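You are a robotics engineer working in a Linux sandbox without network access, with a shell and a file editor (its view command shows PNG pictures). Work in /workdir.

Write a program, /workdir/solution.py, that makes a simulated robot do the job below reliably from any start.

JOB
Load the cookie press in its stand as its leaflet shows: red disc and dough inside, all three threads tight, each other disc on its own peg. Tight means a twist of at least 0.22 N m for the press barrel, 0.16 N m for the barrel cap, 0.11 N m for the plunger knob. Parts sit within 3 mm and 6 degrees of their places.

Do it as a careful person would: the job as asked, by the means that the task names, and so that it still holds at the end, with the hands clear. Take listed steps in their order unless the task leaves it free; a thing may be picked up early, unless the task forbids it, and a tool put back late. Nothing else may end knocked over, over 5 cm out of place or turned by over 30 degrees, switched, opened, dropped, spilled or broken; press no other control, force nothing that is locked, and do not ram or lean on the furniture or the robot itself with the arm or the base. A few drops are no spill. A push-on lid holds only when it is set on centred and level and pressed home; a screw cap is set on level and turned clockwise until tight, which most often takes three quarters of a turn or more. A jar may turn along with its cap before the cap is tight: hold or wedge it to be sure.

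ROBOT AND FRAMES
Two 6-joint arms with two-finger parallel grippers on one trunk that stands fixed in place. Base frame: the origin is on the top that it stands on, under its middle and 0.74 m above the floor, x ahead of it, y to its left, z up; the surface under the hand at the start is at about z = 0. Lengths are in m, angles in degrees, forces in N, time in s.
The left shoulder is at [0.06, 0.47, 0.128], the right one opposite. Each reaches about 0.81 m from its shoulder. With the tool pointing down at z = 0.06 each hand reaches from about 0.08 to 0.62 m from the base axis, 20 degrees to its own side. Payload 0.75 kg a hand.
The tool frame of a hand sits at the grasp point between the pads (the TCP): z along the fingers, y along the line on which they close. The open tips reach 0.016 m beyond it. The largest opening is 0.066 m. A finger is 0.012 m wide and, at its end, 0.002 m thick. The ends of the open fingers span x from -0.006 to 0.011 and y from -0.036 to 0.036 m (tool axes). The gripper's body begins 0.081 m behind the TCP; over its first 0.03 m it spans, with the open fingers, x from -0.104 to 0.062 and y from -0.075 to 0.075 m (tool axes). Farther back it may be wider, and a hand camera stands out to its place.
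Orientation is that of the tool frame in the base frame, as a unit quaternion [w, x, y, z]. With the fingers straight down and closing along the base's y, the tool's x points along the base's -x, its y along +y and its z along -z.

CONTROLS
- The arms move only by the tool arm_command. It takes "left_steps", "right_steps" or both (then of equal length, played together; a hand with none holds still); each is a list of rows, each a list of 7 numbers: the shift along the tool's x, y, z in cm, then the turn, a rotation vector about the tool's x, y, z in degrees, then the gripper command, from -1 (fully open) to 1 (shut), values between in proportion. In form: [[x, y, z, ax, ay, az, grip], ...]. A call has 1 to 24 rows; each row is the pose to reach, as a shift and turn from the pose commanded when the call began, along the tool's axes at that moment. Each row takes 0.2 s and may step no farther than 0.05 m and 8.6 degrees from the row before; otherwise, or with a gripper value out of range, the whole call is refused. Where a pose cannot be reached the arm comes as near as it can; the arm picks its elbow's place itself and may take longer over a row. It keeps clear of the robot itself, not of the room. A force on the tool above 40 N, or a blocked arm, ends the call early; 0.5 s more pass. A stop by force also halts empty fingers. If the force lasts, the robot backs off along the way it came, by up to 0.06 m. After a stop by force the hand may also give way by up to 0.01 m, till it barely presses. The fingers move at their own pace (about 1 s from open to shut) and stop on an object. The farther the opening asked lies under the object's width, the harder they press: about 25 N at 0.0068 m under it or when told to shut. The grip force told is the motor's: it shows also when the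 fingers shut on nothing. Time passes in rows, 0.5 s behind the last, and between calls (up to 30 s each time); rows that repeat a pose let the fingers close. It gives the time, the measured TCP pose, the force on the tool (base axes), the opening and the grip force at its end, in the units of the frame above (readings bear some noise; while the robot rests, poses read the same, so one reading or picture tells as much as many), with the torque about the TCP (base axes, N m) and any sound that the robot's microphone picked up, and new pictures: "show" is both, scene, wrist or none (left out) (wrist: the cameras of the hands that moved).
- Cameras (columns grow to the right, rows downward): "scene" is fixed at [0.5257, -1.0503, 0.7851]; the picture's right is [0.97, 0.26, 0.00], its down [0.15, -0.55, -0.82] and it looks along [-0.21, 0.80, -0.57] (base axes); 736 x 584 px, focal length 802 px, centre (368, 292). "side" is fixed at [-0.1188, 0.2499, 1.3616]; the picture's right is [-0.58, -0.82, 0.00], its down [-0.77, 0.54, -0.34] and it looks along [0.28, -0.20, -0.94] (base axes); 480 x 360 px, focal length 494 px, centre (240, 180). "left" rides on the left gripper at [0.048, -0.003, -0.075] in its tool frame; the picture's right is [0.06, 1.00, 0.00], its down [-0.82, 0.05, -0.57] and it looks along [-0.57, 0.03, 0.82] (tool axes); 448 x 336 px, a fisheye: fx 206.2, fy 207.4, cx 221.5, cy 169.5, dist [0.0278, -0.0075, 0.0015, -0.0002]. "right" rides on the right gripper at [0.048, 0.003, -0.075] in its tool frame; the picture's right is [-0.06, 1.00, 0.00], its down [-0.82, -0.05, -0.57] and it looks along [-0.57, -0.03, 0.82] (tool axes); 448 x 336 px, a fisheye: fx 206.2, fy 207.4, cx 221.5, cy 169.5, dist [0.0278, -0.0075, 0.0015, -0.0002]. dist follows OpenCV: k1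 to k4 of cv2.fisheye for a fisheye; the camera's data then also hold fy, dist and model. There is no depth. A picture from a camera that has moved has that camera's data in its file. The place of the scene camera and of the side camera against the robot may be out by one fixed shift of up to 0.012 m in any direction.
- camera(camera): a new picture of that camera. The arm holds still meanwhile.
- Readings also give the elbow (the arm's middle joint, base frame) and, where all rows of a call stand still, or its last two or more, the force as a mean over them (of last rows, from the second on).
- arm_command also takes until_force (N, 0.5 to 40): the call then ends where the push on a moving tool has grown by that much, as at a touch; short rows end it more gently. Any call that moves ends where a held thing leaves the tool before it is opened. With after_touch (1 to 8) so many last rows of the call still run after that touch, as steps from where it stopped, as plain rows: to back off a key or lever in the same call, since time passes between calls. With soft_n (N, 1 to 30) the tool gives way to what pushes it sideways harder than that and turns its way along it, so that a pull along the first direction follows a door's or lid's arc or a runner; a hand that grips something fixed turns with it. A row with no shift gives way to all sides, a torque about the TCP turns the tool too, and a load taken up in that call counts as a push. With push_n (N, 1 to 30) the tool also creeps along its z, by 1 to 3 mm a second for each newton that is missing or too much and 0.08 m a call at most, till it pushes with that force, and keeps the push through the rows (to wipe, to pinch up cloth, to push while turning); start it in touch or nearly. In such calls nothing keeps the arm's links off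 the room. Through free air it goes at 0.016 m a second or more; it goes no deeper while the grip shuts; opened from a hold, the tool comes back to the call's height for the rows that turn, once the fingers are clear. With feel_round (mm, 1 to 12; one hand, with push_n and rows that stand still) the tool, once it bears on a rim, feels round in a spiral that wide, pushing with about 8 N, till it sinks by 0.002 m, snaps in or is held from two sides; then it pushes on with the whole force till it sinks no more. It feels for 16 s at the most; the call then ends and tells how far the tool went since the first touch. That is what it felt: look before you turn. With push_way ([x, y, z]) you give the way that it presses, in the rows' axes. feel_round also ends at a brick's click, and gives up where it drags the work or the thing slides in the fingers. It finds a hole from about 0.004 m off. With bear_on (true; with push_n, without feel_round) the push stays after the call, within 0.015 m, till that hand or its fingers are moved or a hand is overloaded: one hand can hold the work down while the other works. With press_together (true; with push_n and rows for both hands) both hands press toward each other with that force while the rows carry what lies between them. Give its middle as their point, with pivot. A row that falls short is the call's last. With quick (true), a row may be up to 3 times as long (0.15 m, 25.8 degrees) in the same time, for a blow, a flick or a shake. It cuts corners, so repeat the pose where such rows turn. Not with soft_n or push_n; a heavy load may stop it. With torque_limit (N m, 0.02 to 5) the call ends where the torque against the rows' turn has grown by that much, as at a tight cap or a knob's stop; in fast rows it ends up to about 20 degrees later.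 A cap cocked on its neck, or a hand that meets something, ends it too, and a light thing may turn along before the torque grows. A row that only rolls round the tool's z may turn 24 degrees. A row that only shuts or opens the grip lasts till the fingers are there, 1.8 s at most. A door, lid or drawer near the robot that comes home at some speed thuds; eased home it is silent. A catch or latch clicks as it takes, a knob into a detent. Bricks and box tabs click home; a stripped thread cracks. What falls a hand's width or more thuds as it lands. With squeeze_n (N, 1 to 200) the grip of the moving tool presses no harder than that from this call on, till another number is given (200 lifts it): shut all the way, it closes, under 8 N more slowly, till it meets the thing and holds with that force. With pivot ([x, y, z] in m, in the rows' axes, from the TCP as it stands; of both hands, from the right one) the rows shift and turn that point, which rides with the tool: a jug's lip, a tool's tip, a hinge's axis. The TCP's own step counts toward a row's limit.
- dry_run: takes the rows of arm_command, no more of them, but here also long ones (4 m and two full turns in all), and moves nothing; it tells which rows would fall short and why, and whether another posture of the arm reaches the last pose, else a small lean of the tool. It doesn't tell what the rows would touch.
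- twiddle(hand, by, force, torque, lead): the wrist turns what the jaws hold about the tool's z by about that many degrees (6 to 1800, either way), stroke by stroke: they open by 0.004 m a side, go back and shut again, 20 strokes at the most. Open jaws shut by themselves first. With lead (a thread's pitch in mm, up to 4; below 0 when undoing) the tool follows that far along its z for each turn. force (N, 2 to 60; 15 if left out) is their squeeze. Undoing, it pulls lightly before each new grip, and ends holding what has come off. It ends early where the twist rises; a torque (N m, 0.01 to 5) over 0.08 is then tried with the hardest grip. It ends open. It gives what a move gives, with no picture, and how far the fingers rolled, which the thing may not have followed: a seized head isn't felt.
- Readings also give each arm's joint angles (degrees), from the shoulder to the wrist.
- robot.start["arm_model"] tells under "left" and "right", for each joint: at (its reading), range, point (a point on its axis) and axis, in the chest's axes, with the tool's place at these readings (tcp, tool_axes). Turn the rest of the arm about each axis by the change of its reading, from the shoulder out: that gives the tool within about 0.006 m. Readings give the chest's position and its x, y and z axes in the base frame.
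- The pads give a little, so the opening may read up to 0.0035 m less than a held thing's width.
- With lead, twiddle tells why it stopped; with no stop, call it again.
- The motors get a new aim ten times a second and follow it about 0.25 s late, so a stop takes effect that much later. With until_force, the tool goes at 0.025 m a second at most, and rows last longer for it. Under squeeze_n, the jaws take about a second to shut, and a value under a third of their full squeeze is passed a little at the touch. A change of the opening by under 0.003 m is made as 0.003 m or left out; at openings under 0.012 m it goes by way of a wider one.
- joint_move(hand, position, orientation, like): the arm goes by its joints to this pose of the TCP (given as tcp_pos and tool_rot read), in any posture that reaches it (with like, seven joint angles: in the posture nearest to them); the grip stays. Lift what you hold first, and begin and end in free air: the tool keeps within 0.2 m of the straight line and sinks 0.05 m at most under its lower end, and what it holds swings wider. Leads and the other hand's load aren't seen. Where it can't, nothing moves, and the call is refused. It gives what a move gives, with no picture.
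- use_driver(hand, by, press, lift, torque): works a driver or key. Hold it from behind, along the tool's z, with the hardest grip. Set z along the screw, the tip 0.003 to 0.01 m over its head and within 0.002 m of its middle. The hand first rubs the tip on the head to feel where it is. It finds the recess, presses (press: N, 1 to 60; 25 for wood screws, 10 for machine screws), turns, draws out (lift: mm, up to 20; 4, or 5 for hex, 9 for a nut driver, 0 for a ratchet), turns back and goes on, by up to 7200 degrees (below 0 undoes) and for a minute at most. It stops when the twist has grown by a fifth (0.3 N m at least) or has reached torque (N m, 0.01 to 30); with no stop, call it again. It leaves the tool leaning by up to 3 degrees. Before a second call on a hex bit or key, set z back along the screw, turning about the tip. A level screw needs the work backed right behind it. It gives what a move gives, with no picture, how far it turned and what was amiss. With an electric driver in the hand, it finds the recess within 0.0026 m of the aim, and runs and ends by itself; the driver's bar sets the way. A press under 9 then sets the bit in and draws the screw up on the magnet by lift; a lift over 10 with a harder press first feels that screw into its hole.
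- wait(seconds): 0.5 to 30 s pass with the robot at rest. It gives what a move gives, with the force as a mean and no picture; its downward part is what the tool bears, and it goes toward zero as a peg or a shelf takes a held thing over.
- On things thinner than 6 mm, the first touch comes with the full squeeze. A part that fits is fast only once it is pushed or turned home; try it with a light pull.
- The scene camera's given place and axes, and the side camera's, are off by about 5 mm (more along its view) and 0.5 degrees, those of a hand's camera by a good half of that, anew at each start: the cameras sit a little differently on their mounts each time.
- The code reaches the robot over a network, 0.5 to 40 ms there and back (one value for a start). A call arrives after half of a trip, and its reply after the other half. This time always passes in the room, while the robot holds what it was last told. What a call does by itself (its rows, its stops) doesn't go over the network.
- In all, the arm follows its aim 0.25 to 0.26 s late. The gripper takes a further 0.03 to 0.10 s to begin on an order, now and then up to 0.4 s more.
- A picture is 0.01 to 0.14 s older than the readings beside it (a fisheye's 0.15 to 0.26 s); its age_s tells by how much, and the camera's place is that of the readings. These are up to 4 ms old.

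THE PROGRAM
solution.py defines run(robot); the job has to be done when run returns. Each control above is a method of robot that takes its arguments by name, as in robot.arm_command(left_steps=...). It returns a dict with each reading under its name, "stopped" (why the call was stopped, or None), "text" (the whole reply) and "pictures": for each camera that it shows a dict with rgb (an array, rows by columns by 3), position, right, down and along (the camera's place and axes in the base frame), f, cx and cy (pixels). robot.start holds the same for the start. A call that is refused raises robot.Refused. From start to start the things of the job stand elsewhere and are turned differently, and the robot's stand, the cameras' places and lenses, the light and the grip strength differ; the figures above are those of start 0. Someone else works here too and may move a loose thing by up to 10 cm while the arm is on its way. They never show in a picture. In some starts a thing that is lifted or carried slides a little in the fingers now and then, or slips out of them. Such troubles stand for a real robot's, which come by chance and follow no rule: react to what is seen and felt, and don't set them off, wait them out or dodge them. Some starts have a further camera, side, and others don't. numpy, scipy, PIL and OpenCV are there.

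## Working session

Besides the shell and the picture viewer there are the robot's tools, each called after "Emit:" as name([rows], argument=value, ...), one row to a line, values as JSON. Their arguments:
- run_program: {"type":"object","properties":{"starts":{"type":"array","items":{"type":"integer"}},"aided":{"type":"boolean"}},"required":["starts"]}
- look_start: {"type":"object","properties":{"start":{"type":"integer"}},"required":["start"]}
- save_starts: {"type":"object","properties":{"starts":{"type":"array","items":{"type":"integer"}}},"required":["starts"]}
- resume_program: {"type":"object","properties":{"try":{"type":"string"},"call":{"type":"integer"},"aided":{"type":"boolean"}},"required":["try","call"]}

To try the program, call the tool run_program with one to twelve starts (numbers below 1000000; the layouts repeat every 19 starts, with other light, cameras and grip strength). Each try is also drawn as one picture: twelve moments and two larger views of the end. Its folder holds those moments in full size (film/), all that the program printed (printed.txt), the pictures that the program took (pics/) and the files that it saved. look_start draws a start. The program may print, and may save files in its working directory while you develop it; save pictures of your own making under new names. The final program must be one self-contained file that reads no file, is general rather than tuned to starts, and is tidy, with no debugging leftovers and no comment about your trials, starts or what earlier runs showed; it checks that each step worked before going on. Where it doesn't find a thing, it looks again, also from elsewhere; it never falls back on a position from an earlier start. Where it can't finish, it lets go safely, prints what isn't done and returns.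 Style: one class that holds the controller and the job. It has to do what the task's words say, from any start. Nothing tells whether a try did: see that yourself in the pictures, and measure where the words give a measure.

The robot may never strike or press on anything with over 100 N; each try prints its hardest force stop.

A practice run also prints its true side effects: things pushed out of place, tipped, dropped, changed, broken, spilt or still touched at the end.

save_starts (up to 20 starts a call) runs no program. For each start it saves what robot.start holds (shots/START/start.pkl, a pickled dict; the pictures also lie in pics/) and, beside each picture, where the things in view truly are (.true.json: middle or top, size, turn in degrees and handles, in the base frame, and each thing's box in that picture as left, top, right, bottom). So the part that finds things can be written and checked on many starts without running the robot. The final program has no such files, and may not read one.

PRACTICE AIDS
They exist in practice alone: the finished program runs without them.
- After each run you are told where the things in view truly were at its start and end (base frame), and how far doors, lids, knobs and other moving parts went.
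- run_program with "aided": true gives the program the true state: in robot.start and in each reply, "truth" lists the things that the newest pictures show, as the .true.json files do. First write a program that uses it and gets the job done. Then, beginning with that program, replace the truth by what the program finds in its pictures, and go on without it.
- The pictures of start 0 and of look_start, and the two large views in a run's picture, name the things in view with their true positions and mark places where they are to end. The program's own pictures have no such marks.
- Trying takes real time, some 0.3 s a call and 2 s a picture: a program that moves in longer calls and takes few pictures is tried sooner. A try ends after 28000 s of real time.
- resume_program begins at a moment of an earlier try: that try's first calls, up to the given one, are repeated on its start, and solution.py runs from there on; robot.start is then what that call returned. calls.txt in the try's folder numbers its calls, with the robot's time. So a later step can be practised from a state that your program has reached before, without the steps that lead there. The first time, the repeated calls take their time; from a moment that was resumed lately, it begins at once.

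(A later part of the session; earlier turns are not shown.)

```bash
cd /workdir && cat src/b_vision.py src/b_vision2.py
```

```text
# ---------------------------------------------------------------- cameras

def project(view, points):
    """Pixels of points in a fisheye picture."""
    local = (points - view.pose[:3, 3]) @ view.pose[:3, :3]
    radius = np.hypot(local[..., 0], local[..., 1]) + 1e-12
    angle = np.arctan2(radius, local[..., 2])
    bent = angle * np.polyval(view.lens, np.minimum(angle, 1.6) ** 2)
    return view.centre + view.focal * local[..., :2] * (bent / radius)[..., None]


def sample(image, pixels):
    """Bilinear samples of an image at a two-dimensional array of pixels; zero outside it."""
    pixels = pixels.astype(np.float32)
    return cv2.remap(image, pixels[..., 0], pixels[..., 1], cv2.INTER_LINEAR)


def blurred(image, sigma):
    return cv2.GaussianBlur(image, (0, 0), sigma)


def open_pixels(view, tool, gap):
    """One where the picture shows the room, zero on the fingers and outside the lens's circle."""
    rows, columns = view.rgb.shape[:2]
    mask = np.zeros((rows, columns), np.uint8)
    cv2.circle(mask, tuple(int(c) for c in view.centre), int(1.1 * view.focal[0]), 1, -1)
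    corners = FINGER_OUTLINE + (0, gap / 2, 0)
    outline = np.linspace(corners, np.roll(corners, -1, 0), 8, axis=1).reshape(-1, 3)
    for side in (-1, 1):
        cv2.fillPoly(mask, [project(view, apply(tool, outline * (1, side, 1))).round().astype(np.int32)], 0)
    return cv2.erode(mask, np.ones((2 * view.margin + 1,) * 2, np.uint8)).astype(np.float32)


def balanced(rgb, free):
    """The picture with its greys made neutral."""
    rgb = rgb.astype(np.float32)
    pixels = rgb[::3, ::3][free[::3, ::3] > 0]
    greys = pixels[(np.ptp(pixels, axis=1) < 0.2 * pixels.max(1)) & (pixels.max(1) < 245) & (pixels.min(1) > 50)]
    if len(greys) < 200:
        return rgb
    tint = np.median(greys / greys.mean(1, keepdims=True), axis=0)
    return (rgb / tint).astype(np.float32)


def channel(view, name):
    """An image that is bright where the picture has the named colour."""
    r, g, b = view.rgb[..., 0], view.rgb[..., 1], view.rgb[..., 2]
    return {"light": lambda: (r + g + b) / 3, "dark": lambda: -(r + g + b) / 3, "wood": lambda: r - b,
            "red": lambda: r - 1.5 * g + 0.5 * b, "green": lambda: g - np.maximum(r, b), "blue": lambda: b - g,
            "yellow": lambda: np.minimum(r, g) - b}[name]()


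def hide(view, points):
    """The same view with the outline of some points masked."""
    hull = cv2.convexHull(project(view, points).round().astype(np.int32))
    cover = cv2.dilate(cv2.fillConvexPoly(np.zeros_like(view.free), hull, 1), np.ones((5, 5)))
    return SimpleNamespace(**{**vars(view), "free": view.free * (1 - cover)})


def hull_points(name):
    """Points that enclose a part."""
    part = PARTS[name]
    rings = [(part.radius, 0), (part.radius, part.height)]
    if name == "plunger":
        rings = [(part.radius, 0), (part.radius, 0.008), (part.width / 2, part.height)]
    return np.vstack([circle(radius, z, None, count=16).points for radius, z in rings])


# ---------------------------------------------------------------- fitting shapes to edges
# A shape is a function from the eye's place in its own frame to the curves that show from
# there. A curve runs so that its colour lies on the left, seen from the eye.

def curve(points, tangents, colour, weight=1.0, signed=True):
    return SimpleNamespace(points=points, tangents=tangents, colour=colour, weight=weight, signed=signed)


def line(start, end, colour, weight=1.0, signed=True, spacing=0.005):
    start, end = np.array(start, float), np.array(end, float)
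    count = max(2, int(length(end - start) / spacing))
    points = start + (np.arange(count)[:, None] + 0.5) / count * (end - start)
    return curve(points, np.tile(end - start, (count, 1)), colour, weight, signed)


def circle(radius, z, colour, inside=True, weight=1.0, signed=True, centre=(0, 0), shown=None, count=60):
    """A circle seen from above, with its colour inside or outside; `shown` picks points by place and outward way."""
    angles = np.arange(count) * 2 * np.pi / count
    outward = np.c_[np.cos(angles), np.sin(angles), np.zeros(count)]
    points = radius * outward + (*centre, z)
    keep = shown(points, outward) if shown else slice(None)
    return curve(points[keep], np.cross(UP, outward)[keep] * (1 if inside else -1), colour, weight, signed)


def outline(eye, profile, colour, weight=1.0, signed=True):
    """The outline of a convex solid turned about z; its profile (radius, z in mm) runs from foot to top."""
    profile = np.array([(0, profile[0][1]), *profile, (0, profile[-1][1])]) / 1e3
    normals = np.diff(profile, axis=0)[:, ::-1] * (1, -1)

    def facing(points, outward, k):
        return ((eye - points) * (normals[k, 0] * outward + normals[k, 1] * UP)).sum(1) > 0

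    curves = [circle(*profile[k], colour, upper, weight, signed, count=int(12 + 1600 * profile[k, 0]),
                     shown=lambda p, o: (facing(p, o, k) == upper) & (facing(p, o, k - 1) != upper))
              for k in range(1, len(profile) - 1) for upper in (True, False)]
    for low, high, normal in zip(profile[1:-2], profile[2:-1], normals[1:-1]):
        cosine = (low[0] - normal[1] / normal[0] * (eye[2] - low[1])) / (length(eye[:2]) + 1e-9)
        for side in (1, -1) if abs(cosine) < 1 else ():
            outward = turn_z(heading(eye) + side * np.arccos(cosine))[:, 0]
            ends = [radius * outward + z * UP for radius, z in (low, high)]
            curves.append(line(*ends[::side], colour, weight, signed, 0.004))
    return curves


def stand_shape(eye):
    corners = np.c_[STAND_HALF * [(-1, -1), (1, -1), (1, 1), (-1, 1)], np.full(4, STAND_TOP)]
    curves = []
    for start, end in zip(corners, np.roll(corners, -1, 0)):
        facing = (eye - start) @ np.cross(end - start, UP) / length(end - start) / length(eye)
        if not 0 < facing < 0.15:
            curves.append(line(start, end, "wood"))
        if facing > 0.15:
            curves.append(line(start * (1, 1, 0), end * (1, 1, 0), "wood", 0.2))
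    curves.append(circle(WELL_RADIUS, STAND_TOP, "light", inside=False, centre=(WELL_X, 0), count=48))
    return curves + [circle(BOSS_RADIUS, BOSS_TOP, "light", weight=0.5, centre=peg, count=20) for peg in PEGS.values()]


def part_shape(name):
    """The edges by which a part is known."""
    def near(points, outward, eye):
        return ((eye - points) * outward).sum(1) > 0.3 * length(eye - points)

    def ring(eye):
        return [circle(0.0306, 0.02, "light"), circle(0.0272, 0.02, "light", inside=False)]

    def barrel(eye):
        return [circle(0.0265, z + 0.0017 * way, "dark", way < 0, shown=lambda p, o: near(p, o, eye))
                for z in (0.018, 0.082) for way in (-1, 1)]

    def plunger(eye):
        return [circle(0.0227, 0.008, "light")] + outline(eye, [(5.8, 12), (5.8, 80)], "light", 0.5, False)[-2:]

    def cap(eye):
        return outline(eye, [(30.4, 0), (30.4, 16), (29.6, 17)], "red") + [circle(0.0065, 0.017, "red", inside=False, count=16)]

    return {"ring": ring, "barrel": barrel, "plunger": plunger, "cap": cap,
            "dough": lambda eye: outline(eye, [(19, 0), (21.3, 2), (21.3, 58), (19, 60)], "wood"),
            "knob": lambda eye: outline(eye, [(12, 10), (16.8, 13), (19.6, 18), (19.6, 24), (17.8, 28.3), (14.8, 30.8)], "dark"),
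            }.get(name, lambda eye: outline(eye, [(25.2, 0), (25.9, 1), (25.9, 5), (25.2, 6)], name))


def find_edges(view, shape, frame, reach):
    """For each point of a shape: the strongest edge within `reach` pixels across its curve."""
    steps = np.arange(-reach - 1, reach + 1.01, 0.5)
    images, found = {}, []
    for each in shape(apply(inverse(frame), view.pose[:3, 3])):
        if not len(each.points):
            continue
        if each.colour not in images:
            images[each.colour] = blurred(channel(view, each.colour), max(0.5, reach / 10))
        pixels = project(view, apply(frame, each.points))
        along = project(view, apply(frame, each.points + 1e-4 * each.tangents)) - pixels
        along /= length(along)[:, None] + 1e-15
        across = along[:, ::-1] * (-1, 1)
        probes = pixels[:, None] + steps[:, None] * across[:, None]
        profile = sum(sample(images[each.colour], probes + k * along[:, None]) for k in (-1, 0, 1)) / 3
        slope = (profile[:, :-4] - profile[:, 4:]) / 2
        free = sample(view.free, probes)[:, 2:-2] > 0.99
        slope = (slope if each.signed else np.abs(slope)) * free
        peak = np.argmax(slope * np.exp(-0.5 * (steps[2:-2] / reach) ** 2), axis=1)
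        inner = np.clip(peak, 1, slope.shape[1] - 2)
        before, top, after = (slope[np.arange(len(peak)), inner + k] for k in (-1, 0, 1))
        offset = steps[inner + 2] + np.clip(0.25 * (before - after) / np.minimum(before - 2 * top + after, -1e-6), -0.4, 0.4)
        visible = free[:, slope.shape[1] // 2] * each.weight
        strength = np.clip((top - 1.2) / 5, 0, 1) * (peak == inner) * (before > 0) * (after > 0)
        found.append((each.points, pixels + offset[:, None] * across, across, visible, strength))
    return [np.concatenate(column) for column in zip(*found)]


def fit(views, shape, frame, doubt, reaches=(8, 4, 2.5, 2.5), pivot=None):
    """Move a shape's pose till its curves lie on the pictures' edges.

    `doubt` is the spread of the first guess: three shifts and three turns in the frame `pivot`.
    `share` in the result is the part of the visible outline that fits.
    """
    pivot = pose(frame[:3, 3]) if pivot is None else pivot
    local = inverse(pivot) @ frame
    prior = 1 / np.asarray(doubt, float) ** 2
    x = np.zeros(6)
    for reach in reaches:
        edges = [(view, *find_edges(view, shape, pivot @ nudge(x) @ local, reach)) for view in views]
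        visible, strength = (np.concatenate([each[k] for each in edges]) for k in (4, 5))

        def misses(x):
            moved = pivot @ nudge(x) @ local
            return np.concatenate([((project(view, apply(moved, points)) - pixels) * across).sum(1)
                                   for view, points, pixels, across, _, _ in edges])

        miss = misses(x)
        slopes = np.stack([(misses(x + 1e-5 * e) - miss) / 1e-5 for e in np.eye(6)], axis=1)
        step = np.zeros(6)
        for scale in reach * np.array([0.8, 0.5, 0.3, 0.2, 0.2]):
            weights = visible * strength / (1 + ((miss + slopes @ step) / scale) ** 2) / (0.25 * reach) ** 2
            information = slopes.T @ (slopes * weights[:, None])
            step = -np.linalg.solve(information + np.diag(prior), slopes.T @ (weights * miss) + prior * x)
        x = x + step
    support = (visible * np.minimum(2 * strength, 1) * (np.abs(misses(x)) < 1.0)).sum()
    return SimpleNamespace(pose=pivot @ nudge(x) @ local, information=information, support=support,
                           share=support / max(visible.sum(), 1), visible=visible.sum())


# ---------------------------------------------------------------- searching the table

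def table_grid(cell, z, bounds=TABLE):
    x, y = np.meshgrid(*(np.arange(bounds[0][k], bounds[1][k], cell) for k in (0, 1)))
    return np.stack([x, y, np.full(x.shape, z)], axis=-1)


def kernel_grid(cell, radius):
    steps = np.arange(-int(radius / cell), int(radius / cell) + 1) * cell
    return np.meshgrid(steps, steps)


def matched(image, kernel):
    return cv2.filter2D(image.astype(np.float32), -1, kernel.astype(np.float32), borderType=cv2.BORDER_CONSTANT)


def is_wood(rgb):
    r, g, b = rgb[..., 0], rgb[..., 1], rgb[..., 2]
    return (r - b > 0.3 * r + 4) & (g - b > 0.3 * (r - b)) & (g - b < 0.72 * (r - b))


def stand_guess(view):
    """The pose at which the stand's top covers the most wood in one picture, up to a half turn."""
    cell = 0.005
    grid = table_grid(cell, STAND_TOP)
    pixels = project(view, grid)
    wood = np.where(is_wood(sample(view.rgb, pixels)), 1.0, -1.0) * (sample(view.free, pixels) > 0.99)
    x, y = kernel_grid(cell, 0.16)
    best, guess = -np.inf, None
    for yaw in np.arange(0, 180, 4) * DEG:
        beyond = np.maximum(np.abs(x * np.cos(yaw) + y * np.sin(yaw)) - STAND_HALF[0],
                            np.abs(y * np.cos(yaw) - x * np.sin(yaw)) - STAND_HALF[1])
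        score = matched(wood, (beyond < 0) - 0.7 * ((beyond > 0) & (beyond < 0.02)))
        if score.max() > best:
            best, guess = score.max(), on_table(*grid.reshape(-1, 3)[score.argmax(), :2], yaw)
    return guess


def leaflet_shape(eye):
    foot = np.array([[0, LEAFLET_HALF_WIDTH, 0], [0, -LEAFLET_HALF_WIDTH, 0]])
    rise = 0.2 * np.array([LEAFLET_DEPTH, 0, LEAFLET_HEIGHT])
    return [line(foot[0], foot[1], "light", spacing=0.02), line(foot[0] + rise, foot[0], "light", spacing=0.012),
            line(foot[1], foot[1] + rise, "light", spacing=0.012)]


def likely_poses(views, shape, rest, yaws=(0,), bounds=TABLE, cell=0.002, count=4):
    """Where on the table the pictures agree best with a shape that rests in the pose `rest`, best first."""
    curves = shape(apply(inverse(rest), UP))
    marks = [(each.colour, point, np.cross(UP, rest[:3, :3] @ tangent)) for each in curves
             for point, tangent in zip(apply(rest, each.points), each.tangents)]
    marks = [mark for mark in marks if length(mark[2]) > 1e-6]
    marks = marks[::1 + len(marks) // 36]
    border = int(max(length(point[:2]) for _, point, _ in marks) / cell) + 3
    padded = bounds + border * cell * np.array([[-1], [1]])
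    grid = table_grid(cell, 0, padded)[border:-border, border:-border]
    rows, columns = grid.shape[:2]
    scores, weights = np.zeros((len(yaws), rows, columns), np.float32), np.full((rows, columns), 0.05, np.float32)

    def window(image, shift):
        column, row = np.round(shift[:2] / cell).astype(int) + border
        return image[row:row + rows, column:column + columns]

    for view in views:
        planes = {}
        for colour, z in {(colour, round(point[2], 3)) for colour, point, _ in marks}:
            pixels = project(view, table_grid(cell, z, padded))
            image = sample(blurred(channel(view, colour), 0.6), pixels)
            planes[colour, z] = [cv2.Sobel(image, -1, *order, scale=1 / 8) * (sample(view.free, pixels) > 0.99)
                                 for order in ((1, 0), (0, 1))]
        weight = sample(view.free, project(view, grid + rest[2, 3] * UP)) * (0.3 / length(grid - view.pose[:3, 3])) ** 4
        weights += weight
        for score, yaw in zip(scores, yaws):
            total = np.zeros((rows, columns), np.float32)
            for colour, point, inward in marks:
                way = turn_z(yaw) @ inward / length(inward)
                along_x, along_y = (window(image, turn_z(yaw) @ point) for image in planes[colour, round(point[2], 3)])
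                across = cv2.addWeighted(along_x, way[0], along_y, way[1], 0)
                along = cv2.addWeighted(along_x, way[1], along_y, -way[0], 0)
                total += np.clip((across - np.abs(along)) / 4, 0, 1)
            score += weight * cv2.dilate(total, np.ones((3, 3))) / len(marks)
    scores /= weights
    poses = []
    for _ in range(count):
        turned, row, column = np.unravel_index(scores.argmax(), scores.shape)
        poses.append((scores.max(), on_table(*grid[row, column, :2], yaws[turned]) @ rest))
        scores[:, length(grid - grid[row, column]) < 0.02] = 0
    return poses
```

```bash
cd /workdir && cat src/c_motion.py
```

```text
class CookiePressLoader:
    """Drives both arms through the job."""

    def __init__(self, robot):
        self.robot = robot
        self.arms = [self.describe_arm(name, robot.start) for name in ("left", "right")]
        self.reply = None
        self.note(robot.start)
        self.stand = None
        self.leaflet = None
        self.places = {}
        self.placed = []
        self.tight = []
        self.trays = []
        self.barrel_end_known = False

    # ------------------------------------------------------------ kinematics
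    # Joint angles here are true ones: the readings plus the offsets that calibration finds.

    @staticmethod
    def describe_arm(name, start):
        model = start["arm_model"][name]
        points = np.array(model["point"])
        upper = points[3] - points[1]
        side = np.sign(points[1][1])
        sign = np.where([1, 0, 0, 1, 0, 1], np.sign(model["axis"][0][2]), 1)
        return SimpleNamespace(
            name=name, side=side, sign=sign, shoulder=points[1] + np.round(start["chest position"], 3),
            upper=length(upper), crank=np.arccos(upper[2] / length(upper)) - model["at"][1] * DEG,
            fore=length(points[5] - points[3]), hand=length(model["tcp"] - points[5]),
            limits=np.sort(np.array(model["range"])[JOINTS] * DEG * sign[:, None], axis=1),
            offsets=np.zeros(6), mount=np.zeros(6), calibrated=False, learnt_lag=np.zeros((2, 6)),
            read=None, aim=None, gap=OPENING, grip=-1.0, held=None, grasp=None)

    @staticmethod
    def chain(arm, q):
        """The elbow, the wrist and the tool's pose."""
        swing = turn_z(q[0])
        elbow = arm.shoulder + arm.upper * (swing @ turn_y(q[1] + arm.crank))[:, 2]
        fore = swing @ turn_y(q[1] + q[2])
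        wrist = elbow + arm.fore * fore[:, 2]
        axes = fore @ turn_z(q[3]) @ turn_y(q[4]) @ turn_z(q[5])
        return elbow, wrist, pose(wrist + arm.hand * axes[:, 2], axes)

    def forward(self, arm, q):
        return self.chain(arm, q)[2]

    @staticmethod
    def reach(arm, bend=LEAST_BEND):
        return np.sqrt(arm.upper ** 2 + arm.fore ** 2 + 2 * arm.upper * arm.fore * np.cos(bend))

    @staticmethod
    def wrist_joints(arm, wrist):
        """The first three joint angles that put the wrist at a point within reach."""
        way = wrist - arm.shoulder
        bend = np.arccos(np.clip((way @ way - arm.upper ** 2 - arm.fore ** 2) / (2 * arm.upper * arm.fore), -1, 1))
        lean = np.arctan2(length(way[:2]), way[2]) - np.arctan2(arm.fore * np.sin(bend), arm.upper + arm.fore * np.cos(bend))
        return np.array([heading(way), lean - arm.crank, bend + arm.crank])

    def solve(self, arm, tool, near=None, bend=LEAST_BEND):
        """Joint angles for a tool pose, in the posture nearest to `near`; None if there are none."""
        wrist = tool[:3, 3] - arm.hand * tool[:3, 2]
        if length(wrist - arm.shoulder) > self.reach(arm, bend) + 1e-9:
            return None
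        first = self.wrist_joints(arm, wrist)
        rest = (turn_z(first[0]) @ turn_y(first[1] + first[2])).T @ tool[:3, :3]
        roll, pitch, spin = heading(rest[:, 2]), np.arccos(np.clip(rest[2, 2], -1, 1)), np.arctan2(rest[2, 1], -rest[2, 0])
        postures = [np.r_[first, roll, pitch, spin], np.r_[first, wrapped(roll + np.pi), -pitch, wrapped(spin + np.pi)]]
        near = np.zeros(6) if near is None else near
        q = min(postures, key=lambda each: abs(each[3] - near[3]))
        return q if (np.abs(q - arm.offsets - arm.limits.mean(1)) < np.ptp(arm.limits, axis=1) / 2 - 2 * DEG).all() else None

    def lag(self, arm, q):
        """How far weight and friction leave each joint from its aim, after a falling and a rising move."""
        def height(q):
            elbow, wrist, tool = self.chain(arm, q)
            return 0.3 * elbow[2] + 0.2 * wrist[2] + 0.5 * tool[2, 3]

        levers = np.array([height(q) - height(q + 1e-4 * e) for e in np.eye(6)]) / 1e-4
        return BARE_LAG + LOAD_LAG * levers + arm.learnt_lag

    def joints(self, arm):
        return arm.read + arm.offsets

    def tool(self, arm):
        return self.forward(arm, self.joints(arm))

    def other(self, arm):
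        return self.arms[arm is self.arms[0]]

    # ------------------------------------------------------------ talking to the robot

    def note(self, reply):
        """Take in a reply's readings; the tool's position sharpens the rounded joint angles."""
        self.reply = reply
        for arm in self.arms:
            q = np.array(reply[arm.name + "_joint angles"])[JOINTS] * DEG * arm.sign
            at = self.forward(arm, q)[:3, 3]
            slopes = np.stack([(self.forward(arm, q + 1e-5 * e)[:3, 3] - at) / 1e-5 for e in np.eye(6)], axis=1)
            arm.read = q + slopes.T @ np.linalg.solve(slopes @ slopes.T + 0.02 * np.eye(3), reply[arm.name + "_tcp_pos"] - at)
            arm.gap = reply[arm.name + "_finger_gap"]
            if arm.aim is None:
                arm.aim = arm.read - self.lag(arm, arm.read).mean(0)
        for arm in self.arms:
            if arm.held and arm.gap < 0.6 * PARTS[arm.held].width:
                name, arm.held = arm.held, None
                raise Trouble(f"the {name} part slipped from the fingers")
            if arm.held:
                self.places[arm.held] = self.tool(arm) @ arm.grasp

    def send(self, arm, aims, **options):
        """Play joint aims, in the readings' terms, as rows. Returns why they ended early, or None."""
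        fine = [arm.aim]
        for q in aims:
            step = as_nudge(inverse(self.forward(arm, fine[-1])) @ self.forward(arm, q))
            fine.extend(np.linspace(fine[-1], q, 2 + int(max(length(step[:3]) / 0.04, length(step[3:]) / (7.5 * DEG))))[1:])
        for first in range(1, len(fine), 24):
            batch = fine[first:first + 24]
            origin = inverse(self.forward(arm, arm.aim))
            steps = [as_nudge(origin @ self.forward(arm, q)) for q in batch]
            rows = [[*(100 * step[:3]).tolist(), *(step[3:] / DEG).tolist(), arm.grip] for step in steps]
            reply = self.robot.arm_command(**{arm.name + "_steps": rows}, **options)
            ended = reply["stopped"] or ("out of reach" if "out of reach" in reply["text"] else None)
            arm.aim = None if ended else batch[-1]
            self.note(reply)
            if ended:
                return ended
        return None

    def follow(self, arm, path, free=True, **options):
        """Move through true joint angles, aiming each joint ahead by its friction.

        In free air the friction is learnt from where the joints come to rest.
        """
        aims, aim, at, rising = [], arm.aim, arm.read, np.full(6, -1)
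        for q in path:
            q = q - arm.offsets
            moves = np.abs(q - at) > np.array([0.025, 0.025, 0.04, 0.08, 0.06, 0.25]) * DEG
            rising = np.where(moves, q > at, rising)
            aim = np.where(moves, q - self.lag(arm, q)[rising, np.arange(6)], aim)
            at = np.where(moves, q, at)
            aims.append(aim)
        ended = self.send(arm, aims + aims[-1:], **options)
        if free and ended:
            raise Trouble(f"the {arm.name} arm was stopped: {ended}")
        if free:
            joints = np.flatnonzero(rising >= 0)
            arm.learnt_lag[rising[joints], joints] += 0.8 * (arm.read - at)[joints]
            arm.learnt_lag = np.clip(arm.learnt_lag, -1.5 * DEG, 1.5 * DEG)
        return ended

    def straight(self, arm, q, goal, step=0.02):
        """Joint angles along a straight line of the tool from `q` to a pose; None if out of reach."""
        start = self.forward(arm, q)
        way = as_nudge(inverse(start) @ goal)
        count = int(np.ceil(max(length(way[:3]) / step, length(way[3:]) / (5 * DEG), 1)))
        path = [q]
        for k in range(1, count + 1):
            path.append(self.solve(arm, start @ nudge(way * k / count), path[-1], bend=0.5 * LEAST_BEND))
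            if path[-1] is None or np.abs(path[-1] - path[-2]).max() > 25 * DEG:
                return None
        return path[1:]

    def glide(self, arm, goal, step=0.02, free=True):
        path = self.straight(arm, self.joints(arm), goal, step)
        if path is None:
            raise Trouble(f"the {arm.name} arm cannot reach {goal[:3, 3].round(3)}")
        return self.follow(arm, path, free)

    def miss(self, arm, goal, point=(0, 0, 0)):
        """Where a point that rides with the tool is, against where it would be at the goal."""
        return apply(self.tool(arm), point) - apply(goal, point)

    def settle(self, arm, goal, within=0.0007, point=(0, 0, 0), back=0.012 * UP):
        """Bring a point of the tool to rest at its goal; its height counts less.

        Small corrections make the joints stick and jump, so each new try backs off and comes in again.
        """
        for attempt in range(6):
            path = [self.joints(arm)]
            if attempt or (self.miss(arm, goal) @ back < 0.5 * back @ back):
                path += self.straight(arm, path[0], shifted(goal, back)) or []
                path.append(path[-1])
            approach = self.straight(arm, path[-1], goal, 0.005)
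            if approach is None:
                raise Trouble(f"the {arm.name} arm cannot reach {goal[:3, 3].round(3)}")
            self.follow(arm, path[1:] + approach)
            if length(self.miss(arm, goal, point) * (1, 1, 0.3)) < within * (1 + 0.15 * attempt):
                break

    def press(self, arm, depth):
        """Aim lower by `depth`, whatever the tool is touching."""
        q = self.joints(arm)
        lower = self.solve(arm, shifted(self.tool(arm), -depth * UP), q, bend=0)
        self.send(arm, [arm.aim + (0 if lower is None else lower - q)] * 2)

    def sink(self, arm, goal, step=0.005):
        """Go down to a pose, and press on a little if the tool stays high. Returns how high it stays."""
        if self.miss(arm, goal)[2] > 0.004:
            self.glide(arm, goal, step, free=False)
        for _ in range(3):
            if 0.001 < self.miss(arm, goal)[2] < 0.008:
                self.press(arm, min(self.miss(arm, goal)[2], 0.002))
        return self.miss(arm, goal)[2]

    def swing(self, arm, q, splits=2):
        """Go to joint angles by the joints; this also tells exactly where the arm is aimed."""
        arm.learnt_lag[:] = 0
        aim = q - arm.offsets - self.lag(arm, q)[(q > self.joints(arm)).astype(int), np.arange(6)]
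        tool = self.forward(arm, aim)
        try:
            reply = self.robot.joint_move(
                hand=arm.name, position=tool[:3, 3].tolist(),
                orientation=np.roll(Rotation.from_matrix(tool[:3, :3]).as_quat(), 1).tolist(),
                like=np.insert(aim * arm.sign / DEG, 2, 0).tolist())
        except self.robot.Refused:
            if splits:
                for stop in ((self.joints(arm) + q) / 2, q):
                    self.swing(arm, stop, splits - 1)
            else:
                self.follow(arm, [q])
            return
        arm.aim = None
        self.note(reply)
        if reply["stopped"] or np.abs(self.joints(arm) - q).max() > 20 * DEG:
            raise Trouble(f"the {arm.name} arm did not arrive: {reply['stopped']}")
        arm.aim = aim

    def set_fingers(self, arm, gap, squeeze=200):
        arm.grip = float(np.clip(1 - 2 * gap / OPENING, -1, 1))
        return self.send(arm, [arm.aim] * 4, squeeze_n=squeeze)

    # ------------------------------------------------------------ keeping clear

    def spheres(self, arm, q, gap=None):
        """Spheres that cover the arm, the hand and what it holds."""
        elbow, wrist, tool = self.chain(arm, q)
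        finger = FINGER_SPHERES + (0, (arm.gap if gap is None else gap) / 2, 0, 0)
        local = [BODY_SPHERES, np.stack([finger, finger * (1, -1, 1, 1)], axis=1).reshape(-1, 4)]
        if arm.held:
            part = PARTS[arm.held]
            heights = np.linspace(0.008, part.height - 0.008, 1 + int(part.height / 0.025))
            rim = circle(part.radius - 0.008, 0, None, count=8).points
            points = apply(arm.grasp, (rim + heights[:, None, None] * UP).reshape(-1, 3))
            local.append(np.c_[points, np.full(len(points), 0.009)])
        local = np.vstack(local)
        corner = arm.shoulder + arm.upper * (turn_z(q[0]) @ turn_y(q[1]))[:, 2]
        return np.vstack([np.r_[corner, 0.02], np.c_[np.linspace(elbow, wrist, 8)[:-1], np.full(7, 0.04)],
                          np.c_[apply(tool, local[:, :3]), local[:, 3]]])

    def clearance(self, arm, path, ignore=(), gap=None, landing=False):
        """For each posture of a path, the least distance of the arm from the room and the robot.

        When `landing`, the fingertips and what they hold may come down to the table or the stand.
        """
        own = np.array([self.spheres(arm, q, gap) for q in path])
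        excused = 0.02 * landing * (own[..., 3] < 0.01)
        points, other = own[..., :3], self.other(arm)

        def from_box(frame, half, top):
            local = apply(inverse(frame), points)
            return length(np.maximum(np.abs(local) - (*half, top), 0))

        def from_post(centre, radius, top):
            return np.hypot(np.maximum(length(points[..., :2] - centre[:2]) - radius, 0), np.maximum(points[..., 2] - top, 0))

        rooms = [points[..., 2] + excused, ROOM[0] - points[..., 0], ROOM[1] - np.abs(points[..., 1])]
        for each in self.arms:
            rooms += [from_post(each.shoulder, 0.105, 0.015), from_post(each.shoulder, 0.07, 0.15)]
        balls = MAST_SPHERES if "arm" in ignore else np.vstack([MAST_SPHERES, self.spheres(other, self.joints(other))])
        rooms.append((length(points[:, :, None] - balls[:, :3]) - balls[:, 3]).min(-1))
        ahead, aside, up = np.moveaxis(apply(inverse(on_table(0.42, 0) if self.leaflet is None else self.leaflet), points), -1, 0)
        before = (up * LEAFLET_DEPTH - ahead * LEAFLET_HEIGHT) / np.hypot(LEAFLET_DEPTH, LEAFLET_HEIGHT)
        beside = 0 if self.leaflet is None else np.maximum(np.abs(aside) - LEAFLET_HALF_WIDTH, 0)
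        rooms.append(np.hypot(np.maximum(np.maximum(before, up - LEAFLET_HEIGHT), 0), beside))
        rooms.append(np.maximum(points[..., 1] - TABLE[0, 1] + 0.04, points[..., 2] - 0.16))
        if not self.places:
            rooms.append(points[..., 2] - 0.09)
        if self.stand is not None and "stand" not in ignore:
            rooms.append(from_box(self.stand, STAND_HALF, STAND_TOP) + excused)
            rooms += [from_post(apply(self.stand, (*peg, 0)), BOSS_RADIUS, PEG_TOP)
                      for name, peg in PEGS.items() if name not in ignore]
        for name, frame in self.places.items():
            if name not in ignore and name != arm.held:
                part = PARTS[name]
                local = apply(inverse(frame), points)
                beyond = np.abs(local[..., 2] - part.height / 2) - part.height / 2
                rooms.append(np.hypot(np.maximum(length(local[..., :2]) - part.radius, 0), np.maximum(beyond, 0)))
        return (np.min(rooms, axis=0) - own[..., 3]).min(1)

    def raised(self, arm, q, rise, tuck=0.0):
        """A posture with the wrist higher by `rise`, and drawn in by `tuck` or as far as that needs."""
        way = self.chain(arm, q)[1] - arm.shoulder + rise * UP
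        out = min(length(way[:2]) - tuck, np.sqrt(max(self.reach(arm) ** 2 - way[2] ** 2, 0)))
        first = self.wrist_joints(arm, arm.shoulder + turn_z(q[0]) @ (max(out, 0.15), 0, way[2]))
        pitch = q[4] + (q[1] + q[2] - first[1] - first[2]) * np.cos(q[3])
        return np.r_[first, q[3], np.clip(pitch, *(arm.limits[4] + (6 * DEG, -6 * DEG))), q[5]]

    def travel(self, arm, goal, margin=0.025):
        """Go to a posture: up, across and down, as low as keeps clear of everything."""
        start = self.joints(arm)
        heights = [self.forward(arm, q)[2, 3] for q in (start, goal)]
        ends = np.minimum(self.clearance(arm, [start, goal]) - 0.004, margin)
        best, route = -np.inf, None
        for tuck, level in [(t, z) for t in (0, 0.08) for z in (0.0, 0.09, 0.13, 0.17, 0.21, 0.25, 0.3, 0.35)]:
            up, down = ([self.raised(arm, q, max(level - z, 0) * share, tuck * share ** 2)
                         for share in np.linspace(0, 1, 2 + int((max(level - z, 0) + 2 * tuck) / 0.025))]
                        for q, z in zip((start, goal), heights))
            across = np.linspace(up[-1], down[-1], 3 + int(length(up[-1] - down[-1]) / (4 * DEG)))
            travelled = np.array([self.forward(arm, q)[:3, 3] for q in across])
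            wanted = np.minimum(np.minimum(ends[0] + 0.3 * length(travelled - self.forward(arm, start)[:3, 3]),
                                           ends[1] + 0.3 * length(travelled - self.forward(arm, goal)[:3, 3])), margin)
            spare = min((self.clearance(arm, across) - wanted).min(), self.clearance(arm, up).min() - ends[0],
                        self.clearance(arm, down).min() - ends[1])
            if spare > best:
                best, route = spare, (up, down)
            if spare >= 0:
                break
        if best < -0.6 * margin:
            raise Trouble(f"the {arm.name} arm has no clear way")
        up, down = route
        if np.abs(up[-1] - start).max() > DEG:
            self.follow(arm, up[1:])
        parts = 1 + int(abs(down[-1][0] - up[-1][0]) / (60 * DEG))
        for q in np.linspace(up[-1], down[-1], parts + 1)[1:]:
            self.swing(arm, q)
        if np.abs(down[-1] - goal).max() > DEG:
            self.follow(arm, down[-2::-1])

    def park(self, arm):
        """Draw an arm back to its own side of the table."""
        q = self.solve(arm, pose(arm.shoulder + (0.22, -0.06 * arm.side, 0.14), pointing(-15 * DEG * arm.side)))
        if np.abs(q - self.joints(arm)).max() > 5 * DEG:
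            self.travel(arm, q)
```

```bash
cd /workdir && cat src/d_see.py src/d_see2.py
```

```text
    # ------------------------------------------------------------ seeing

    def look(self, arm):
        """A picture from a hand's camera, taken at rest."""
        self.note(self.robot.wait(seconds=0.5))
        picture = self.robot.camera(camera=arm.name)["pictures"][arm.name]
        axes = Rotation.from_matrix(np.c_[picture["right"], picture["down"], picture["along"]]).as_matrix()
        view = SimpleNamespace(
            arm=arm, read=arm.read, rgb=picture["rgb"], margin=3 if arm.calibrated else 9,
            seat=inverse(self.forward(arm, arm.read)) @ pose(picture["position"], axes),
            focal=np.array([picture["f"], picture["fy"]]), centre=np.array([picture["cx"], picture["cy"]]),
            lens=np.r_[picture["dist"][::-1], 1.0])
        view.pose = self.camera_pose(view, arm.offsets, arm.mount)
        view.tool = self.tool(arm)
        view.free = open_pixels(view, view.tool, arm.gap)
        view.rgb = balanced(view.rgb, view.free)
        return view

    def camera_pose(self, view, offsets, mount):
        return self.forward(view.arm, view.read + offsets) @ view.seat @ nudge(mount)

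    def viewpoint(self, arm, target, axes, distance, sight=(-0.27, 0, 0.96)):
        """A clear posture with these tool axes that has a point along `sight` from the camera, or None."""
        q = self.solve(arm, pose(target - axes @ (CAMERA + distance * np.array(sight)), axes))
        return q if q is not None and abs(q[4]) > 15 * DEG and self.clearance(arm, [q])[0] > 0.025 else None

    def overlook(self, arm, target, distances, pitches=(0, 15, 30, 45), yaw=None):
        """A picture of a point, taken past the fingers and past what they hold."""
        yaw = self.bearing(arm, target) if yaw is None else yaw
        sights = [(-0.1, 0.56, 0.82), (-0.1, -0.56, 0.82)] if arm.held else [(-0.27, 0, 0.96)]
        for aside, pitch, distance, sight in product((0, 30, -30, 60, -60), pitches, distances, sights):
            q = self.viewpoint(arm, target, pointing(yaw + aside * DEG, pitch * DEG), distance, sight)
            if q is not None:
                self.travel(arm, q)
                return self.without(self.look(arm), [arm.held] if arm.held else [])
        raise Trouble(f"the {arm.name} camera has no view of {target.round(2)}")

    def without(self, view, names):
        for name in names:
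            view = hide(view, apply(self.places[name], hull_points(name)))
        return view

    def bearing(self, arm, point):
        return heading(point[:2] - arm.shoulder[:2])

    def sight_stand(self, view, guess=None):
        """The stand's pose as one picture shows it, or None."""
        if guess is None:
            guess = stand_guess(view)
            guesses, reaches = [guess, guess @ on_table(0, 0, np.pi)], (14, 10, 6, 4, 2.5, 2.5)
        else:
            guesses, reaches = [guess], (10, 6, 4, 2.5, 2.5)
        fits = [fit([view], stand_shape, each, [0.02] * 3 + [0.08] * 3, reaches) for each in guesses]
        best = max(fits, key=lambda each: each.support)
        return best if best.support > 85 and best.share > 0.72 else None

    def adjust(self, sightings):
        """Fit joint offsets, camera mounts and the stand's place to its sightings; returns how far each is off."""
        stand = self.stand
        spread = np.r_[np.tile(np.r_[np.array([1, 1, 1.5, 3, 3, 3]) * DEG, 0.002, 0.002, 0.003, [0.4 * DEG] * 3], 2), 1, 1, 1]

        def errors(x):
            frame = on_table(*x[24:26]) @ stand @ on_table(0, 0, x[26])
            rows = []
            for view, seen, weight in sightings:
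                own = x[:12] if view.arm is self.arms[0] else x[12:24]
                measured = self.camera_pose(view, own[:6], own[6:]) @ seen
                error = weight @ np.r_[frame[:3, 3] - measured[:3, 3], as_nudge(frame @ inverse(measured))[3:]]
                rows.append(error / (1 + error @ error / 30) ** 0.25)
            return np.r_[np.concatenate(rows), x / spread]

        start = np.r_[np.concatenate([np.r_[arm.offsets, arm.mount] for arm in self.arms]), 0, 0, 0]
        result = least_squares(errors, start, x_scale=np.minimum(spread, 0.01), max_nfev=12)
        for arm, own in zip(self.arms, result.x[:24].reshape(2, 12)):
            arm.offsets, arm.mount = own[:6], own[6:]
        self.stand = on_table(*result.x[24:26]) @ stand @ on_table(0, 0, result.x[26])
        return np.array([length((self.camera_pose(view, view.arm.offsets, view.arm.mount) @ seen - self.stand)[:2, 3])
                         for view, seen, _ in sightings])

    def record(self, view, sighting):
        """What `adjust` needs of a sighting: the stand in the camera's frame and the weight of that."""
        floor = np.diag([0.00015] * 3 + [0.05 * DEG] * 3) ** 2
        spread = np.linalg.inv(sighting.information + np.eye(6)) + floor
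        return view, inverse(view.pose) @ sighting.pose, np.linalg.cholesky(np.linalg.inv(spread)).T

    def find_stand(self, arm):
        """Look over the table from one place after another till the stand shows whole."""
        targets = [np.array([x, y * arm.side, 0]) for x, y in ((0.27, 0), (0.25, 0.12), (0.35, 0), (0.17, 0), (0.3, -0.1), (0.3, 0.25))]
        if self.stand is not None:
            targets.insert(0, self.stand[:3, 3])
        for target in targets:
            for _ in range(2):
                postures = [self.viewpoint(arm, target, pointing(self.bearing(arm, target), pitch * DEG), distance)
                            for pitch in (0, 10, 20, 30) for distance in (0.3, 0.26, 0.34)]
                postures = [q for q in postures if q is not None]
                if not postures:
                    break
                self.travel(arm, postures[0])
                view = self.look(arm)
                sighting = self.sight_stand(view)
                if sighting:
                    return view, sighting
                target = stand_guess(view)[:3, 3]
        raise Trouble("the stand is not to be seen")

    def show_stand(self, arm, sightings):
        """Show a hand's camera the stand from many sides; False if the stand has moved meanwhile."""
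        for spin, pitch, lean in ((0, 10, 25), (60, 30, 10), (115, 5, 0), (60, 0, -15), (0, 40, 0), (0, -8, 0),
                                  (-60, 0, 15), (-115, 5, 0), (-60, 30, -10), (0, 10, -25)):
            target = apply(self.stand, STAND_TOP * UP)
            postures = [self.viewpoint(arm, target, turn_z(self.bearing(arm, target)) @ turn((lean * DEG, 0, 0))
                                       @ pointing(0, (pitch + more) * DEG) @ turn_z(spin * DEG), distance)
                        for more in (0, 8, 16, 24) for distance in (0.23, 0.26, 0.3)]
            postures = [q for q in postures if q is not None]
            if postures:
                self.travel(arm, postures[0])
                view = self.look(arm)
                sighting = self.sight_stand(view, self.stand) or self.sight_stand(view)
                if sighting:
                    sightings.append(self.record(view, sighting))
                    if self.adjust(sightings).max() > 0.012:
                        return False
        return sum(view.arm is arm for view, _, _ in sightings) > 5

    def calibrate(self):
        """Learn how the readings are off. The first arm also looks last, to be sure that the stand kept still."""
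        for _ in range(5):
            sightings = []
            for turn_number, arm in enumerate(self.arms + self.arms[:1]):
                self.park(self.other(arm))
                view, sighting = self.find_stand(arm)
                if not sightings:
                    self.stand = on_table(*sighting.pose[:2, 3], heading(sighting.pose[:, 0]))
                sightings.append(self.record(view, sighting))
                misfits = self.adjust(sightings)
                if turn_number == 2 and misfits[-1] < 0.002 and np.sort(misfits)[-3] < 0.002:
                    return
                if turn_number == 2 or not self.show_stand(arm, sightings):
                    break
                arm.calibrated = True
        raise Trouble("the arms could not be calibrated")

    # ------------------------------------------------------------ finding and measuring things

    def survey(self, shift=0.0):
        """Look over the whole table and find the leaflet and every loose part."""
        views = []
        for arm in self.arms:
            self.park(self.other(arm))
            for x, y in ((0.56, 0), (0.5, 0.1), (0.5, 0.3), (0.3, 0.3), (0.3, 0.1), (0.1, 0.1)):
                with suppress(Trouble):
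                    target = np.array([x + shift, (y + shift) * arm.side, 0])
                    views.append(self.overlook(arm, target, (0.32, 0.36), (0, 10, 20, 30, 40, 50)))
        if self.leaflet is None:
            guesses = likely_poses(views, leaflet_shape, pose(), np.arange(-14, 15, 2) * DEG, LEAFLET_AREA, 0.004)
            fits = [fit(views, leaflet_shape, guess, (0.01, 0.02, 1e-4, 1e-4, 1e-4, 0.05)) for _, guess in guesses]
            self.leaflet = max(fits, key=lambda each: each.support).pose
        loose = [name for name in PARTS if name not in self.placed and all(arm.held != name for arm in self.arms)]
        missing = [name for name in loose if not self.spot(views, name)]
        self.trays += [frame[:3, 3] for name, frame in self.places.items() if name in loose and 0.002 < frame[2, 3] < 0.02]
        return missing

    def spot(self, views, name, bounds=TABLE):
        """Search pictures for a loose part and note its place; False if it isn't there."""
        across, up = np.meshgrid(np.linspace(-1, 1, 9), np.linspace(0, 1, 7))
        sheet = np.stack([up * LEAFLET_DEPTH, across * LEAFLET_HALF_WIDTH, up * LEAFLET_HEIGHT], axis=-1).reshape(-1, 3)
        views = [self.without(hide(view, apply(self.leaflet, sheet)), self.placed) for view in views]
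        shape, best, place = part_shape(name), 0.75, None
        for rest, yaws in resting_poses(name):
            for score, guess in likely_poses(views, shape, rest, yaws, bounds, count=8):
                centre = middle(name, guess)
                rim = centre + circle(0.03, 0, None, count=12).points
                showing = [view for view in views if sample(view.free, project(view, rim)[None]).mean() > 0.8]
                fits = [fit([view], shape, guess, LOOSE, (4, 2.5, 2.5), pose(centre))
                        for view in sorted(showing, key=lambda view: length(view.pose[:3, 3] - centre))[:2]]
                merit = np.mean([each.share for each in fits]) + 0.3 * score if fits else 0
                if merit > best:
                    best, place = merit, max(fits, key=lambda each: each.support).pose
        if place is None:
            return False
        if name == "barrel" and place[:3, 2] @ self.places.get(name, place)[:3, 2] < 0:
            place = place @ END_FOR_END
        self.places[name] = place
        return True

    def search(self, arm, name):
        """Find a part that isn't where it was: first near there, then all over the table."""
        with suppress(Trouble):
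            centre = middle(name, self.places[name]) * (1, 1, 0)
            view = self.overlook(arm, centre, (0.3, 0.26, 0.34))
            if self.spot([view], name, centre[:2] + [[-0.16], [0.16]]):
                return
        if all(name in self.survey(shift) for shift in (0.0, 0.05, -0.05)):
            raise Trouble(f"the {name} part is not to be seen")

    def sight(self, view, name, doubt):
        """A part's pose as a picture shows it, or None if it isn't near its place."""
        frame = self.places[name]
        fits = [fit([view], part_shape(name), frame, doubt, reaches, pose(middle(name, frame)))
                for reaches in ((5, 2.5, 2.5), (14, 8, 4, 2.5, 2.5))]
        best = max(fits, key=lambda each: each.support)
        return best.pose if best.share > 0.55 and best.visible > 8 else None

    def sight_held(self, arm):
        """Measure how the held part sits between the pads; False if the picture doesn't tell."""
        view = self.look(arm)
        fits = [fit([view], part_shape(arm.held), view.tool @ arm.grasp, GRIPPED, reaches, view.tool @ pose(PAD))
                for reaches in ((6, 3, 2.5), (24, 14, 8, 4, 2.5))]
        best = max(fits, key=lambda each: each.support)
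        if best.share > 0.55:
            arm.grasp, self.places[arm.held] = inverse(view.tool) @ best.pose, best.pose
        return best.share > 0.55

    def track_stand(self, view):
        """Update the place of the stand and of all that is on it; False if it isn't near its place."""
        level = on_table(*self.stand[:2, 3], heading(self.stand[:, 0]))
        seen = fit([self.without(view, self.placed)], stand_shape, level, (0.01, 0.01, 0.001, 0.003, 0.003, 0.05))
        if seen.share < 0.65 or seen.support < 25:
            return False
        self.move_stand(seen.pose)
        return True

    def move_stand(self, frame):
        stand = on_table(*frame[:2, 3], heading(frame[:, 0]), frame[2, 3])
        for name in self.placed:
            self.places[name] = stand @ inverse(self.stand) @ self.places[name]
        self.stand = stand

    def sight_stack(self, arm, name, point, pitches, yaw=None, doubt=SEATED):
        """Look at a point of the stand's frame. Returns the pose in which a thing there shows, or None."""
        for _ in range(3):
            view = self.overlook(arm, apply(self.stand, point), (0.17, 0.2, 0.24, 0.28), pitches, yaw)
            if self.track_stand(view):
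                return self.stand if name == "stand" else self.sight(view, name, doubt)
            self.move_stand(self.find_stand(arm)[1].pose)
        raise Trouble("the stand does not keep its place")
```

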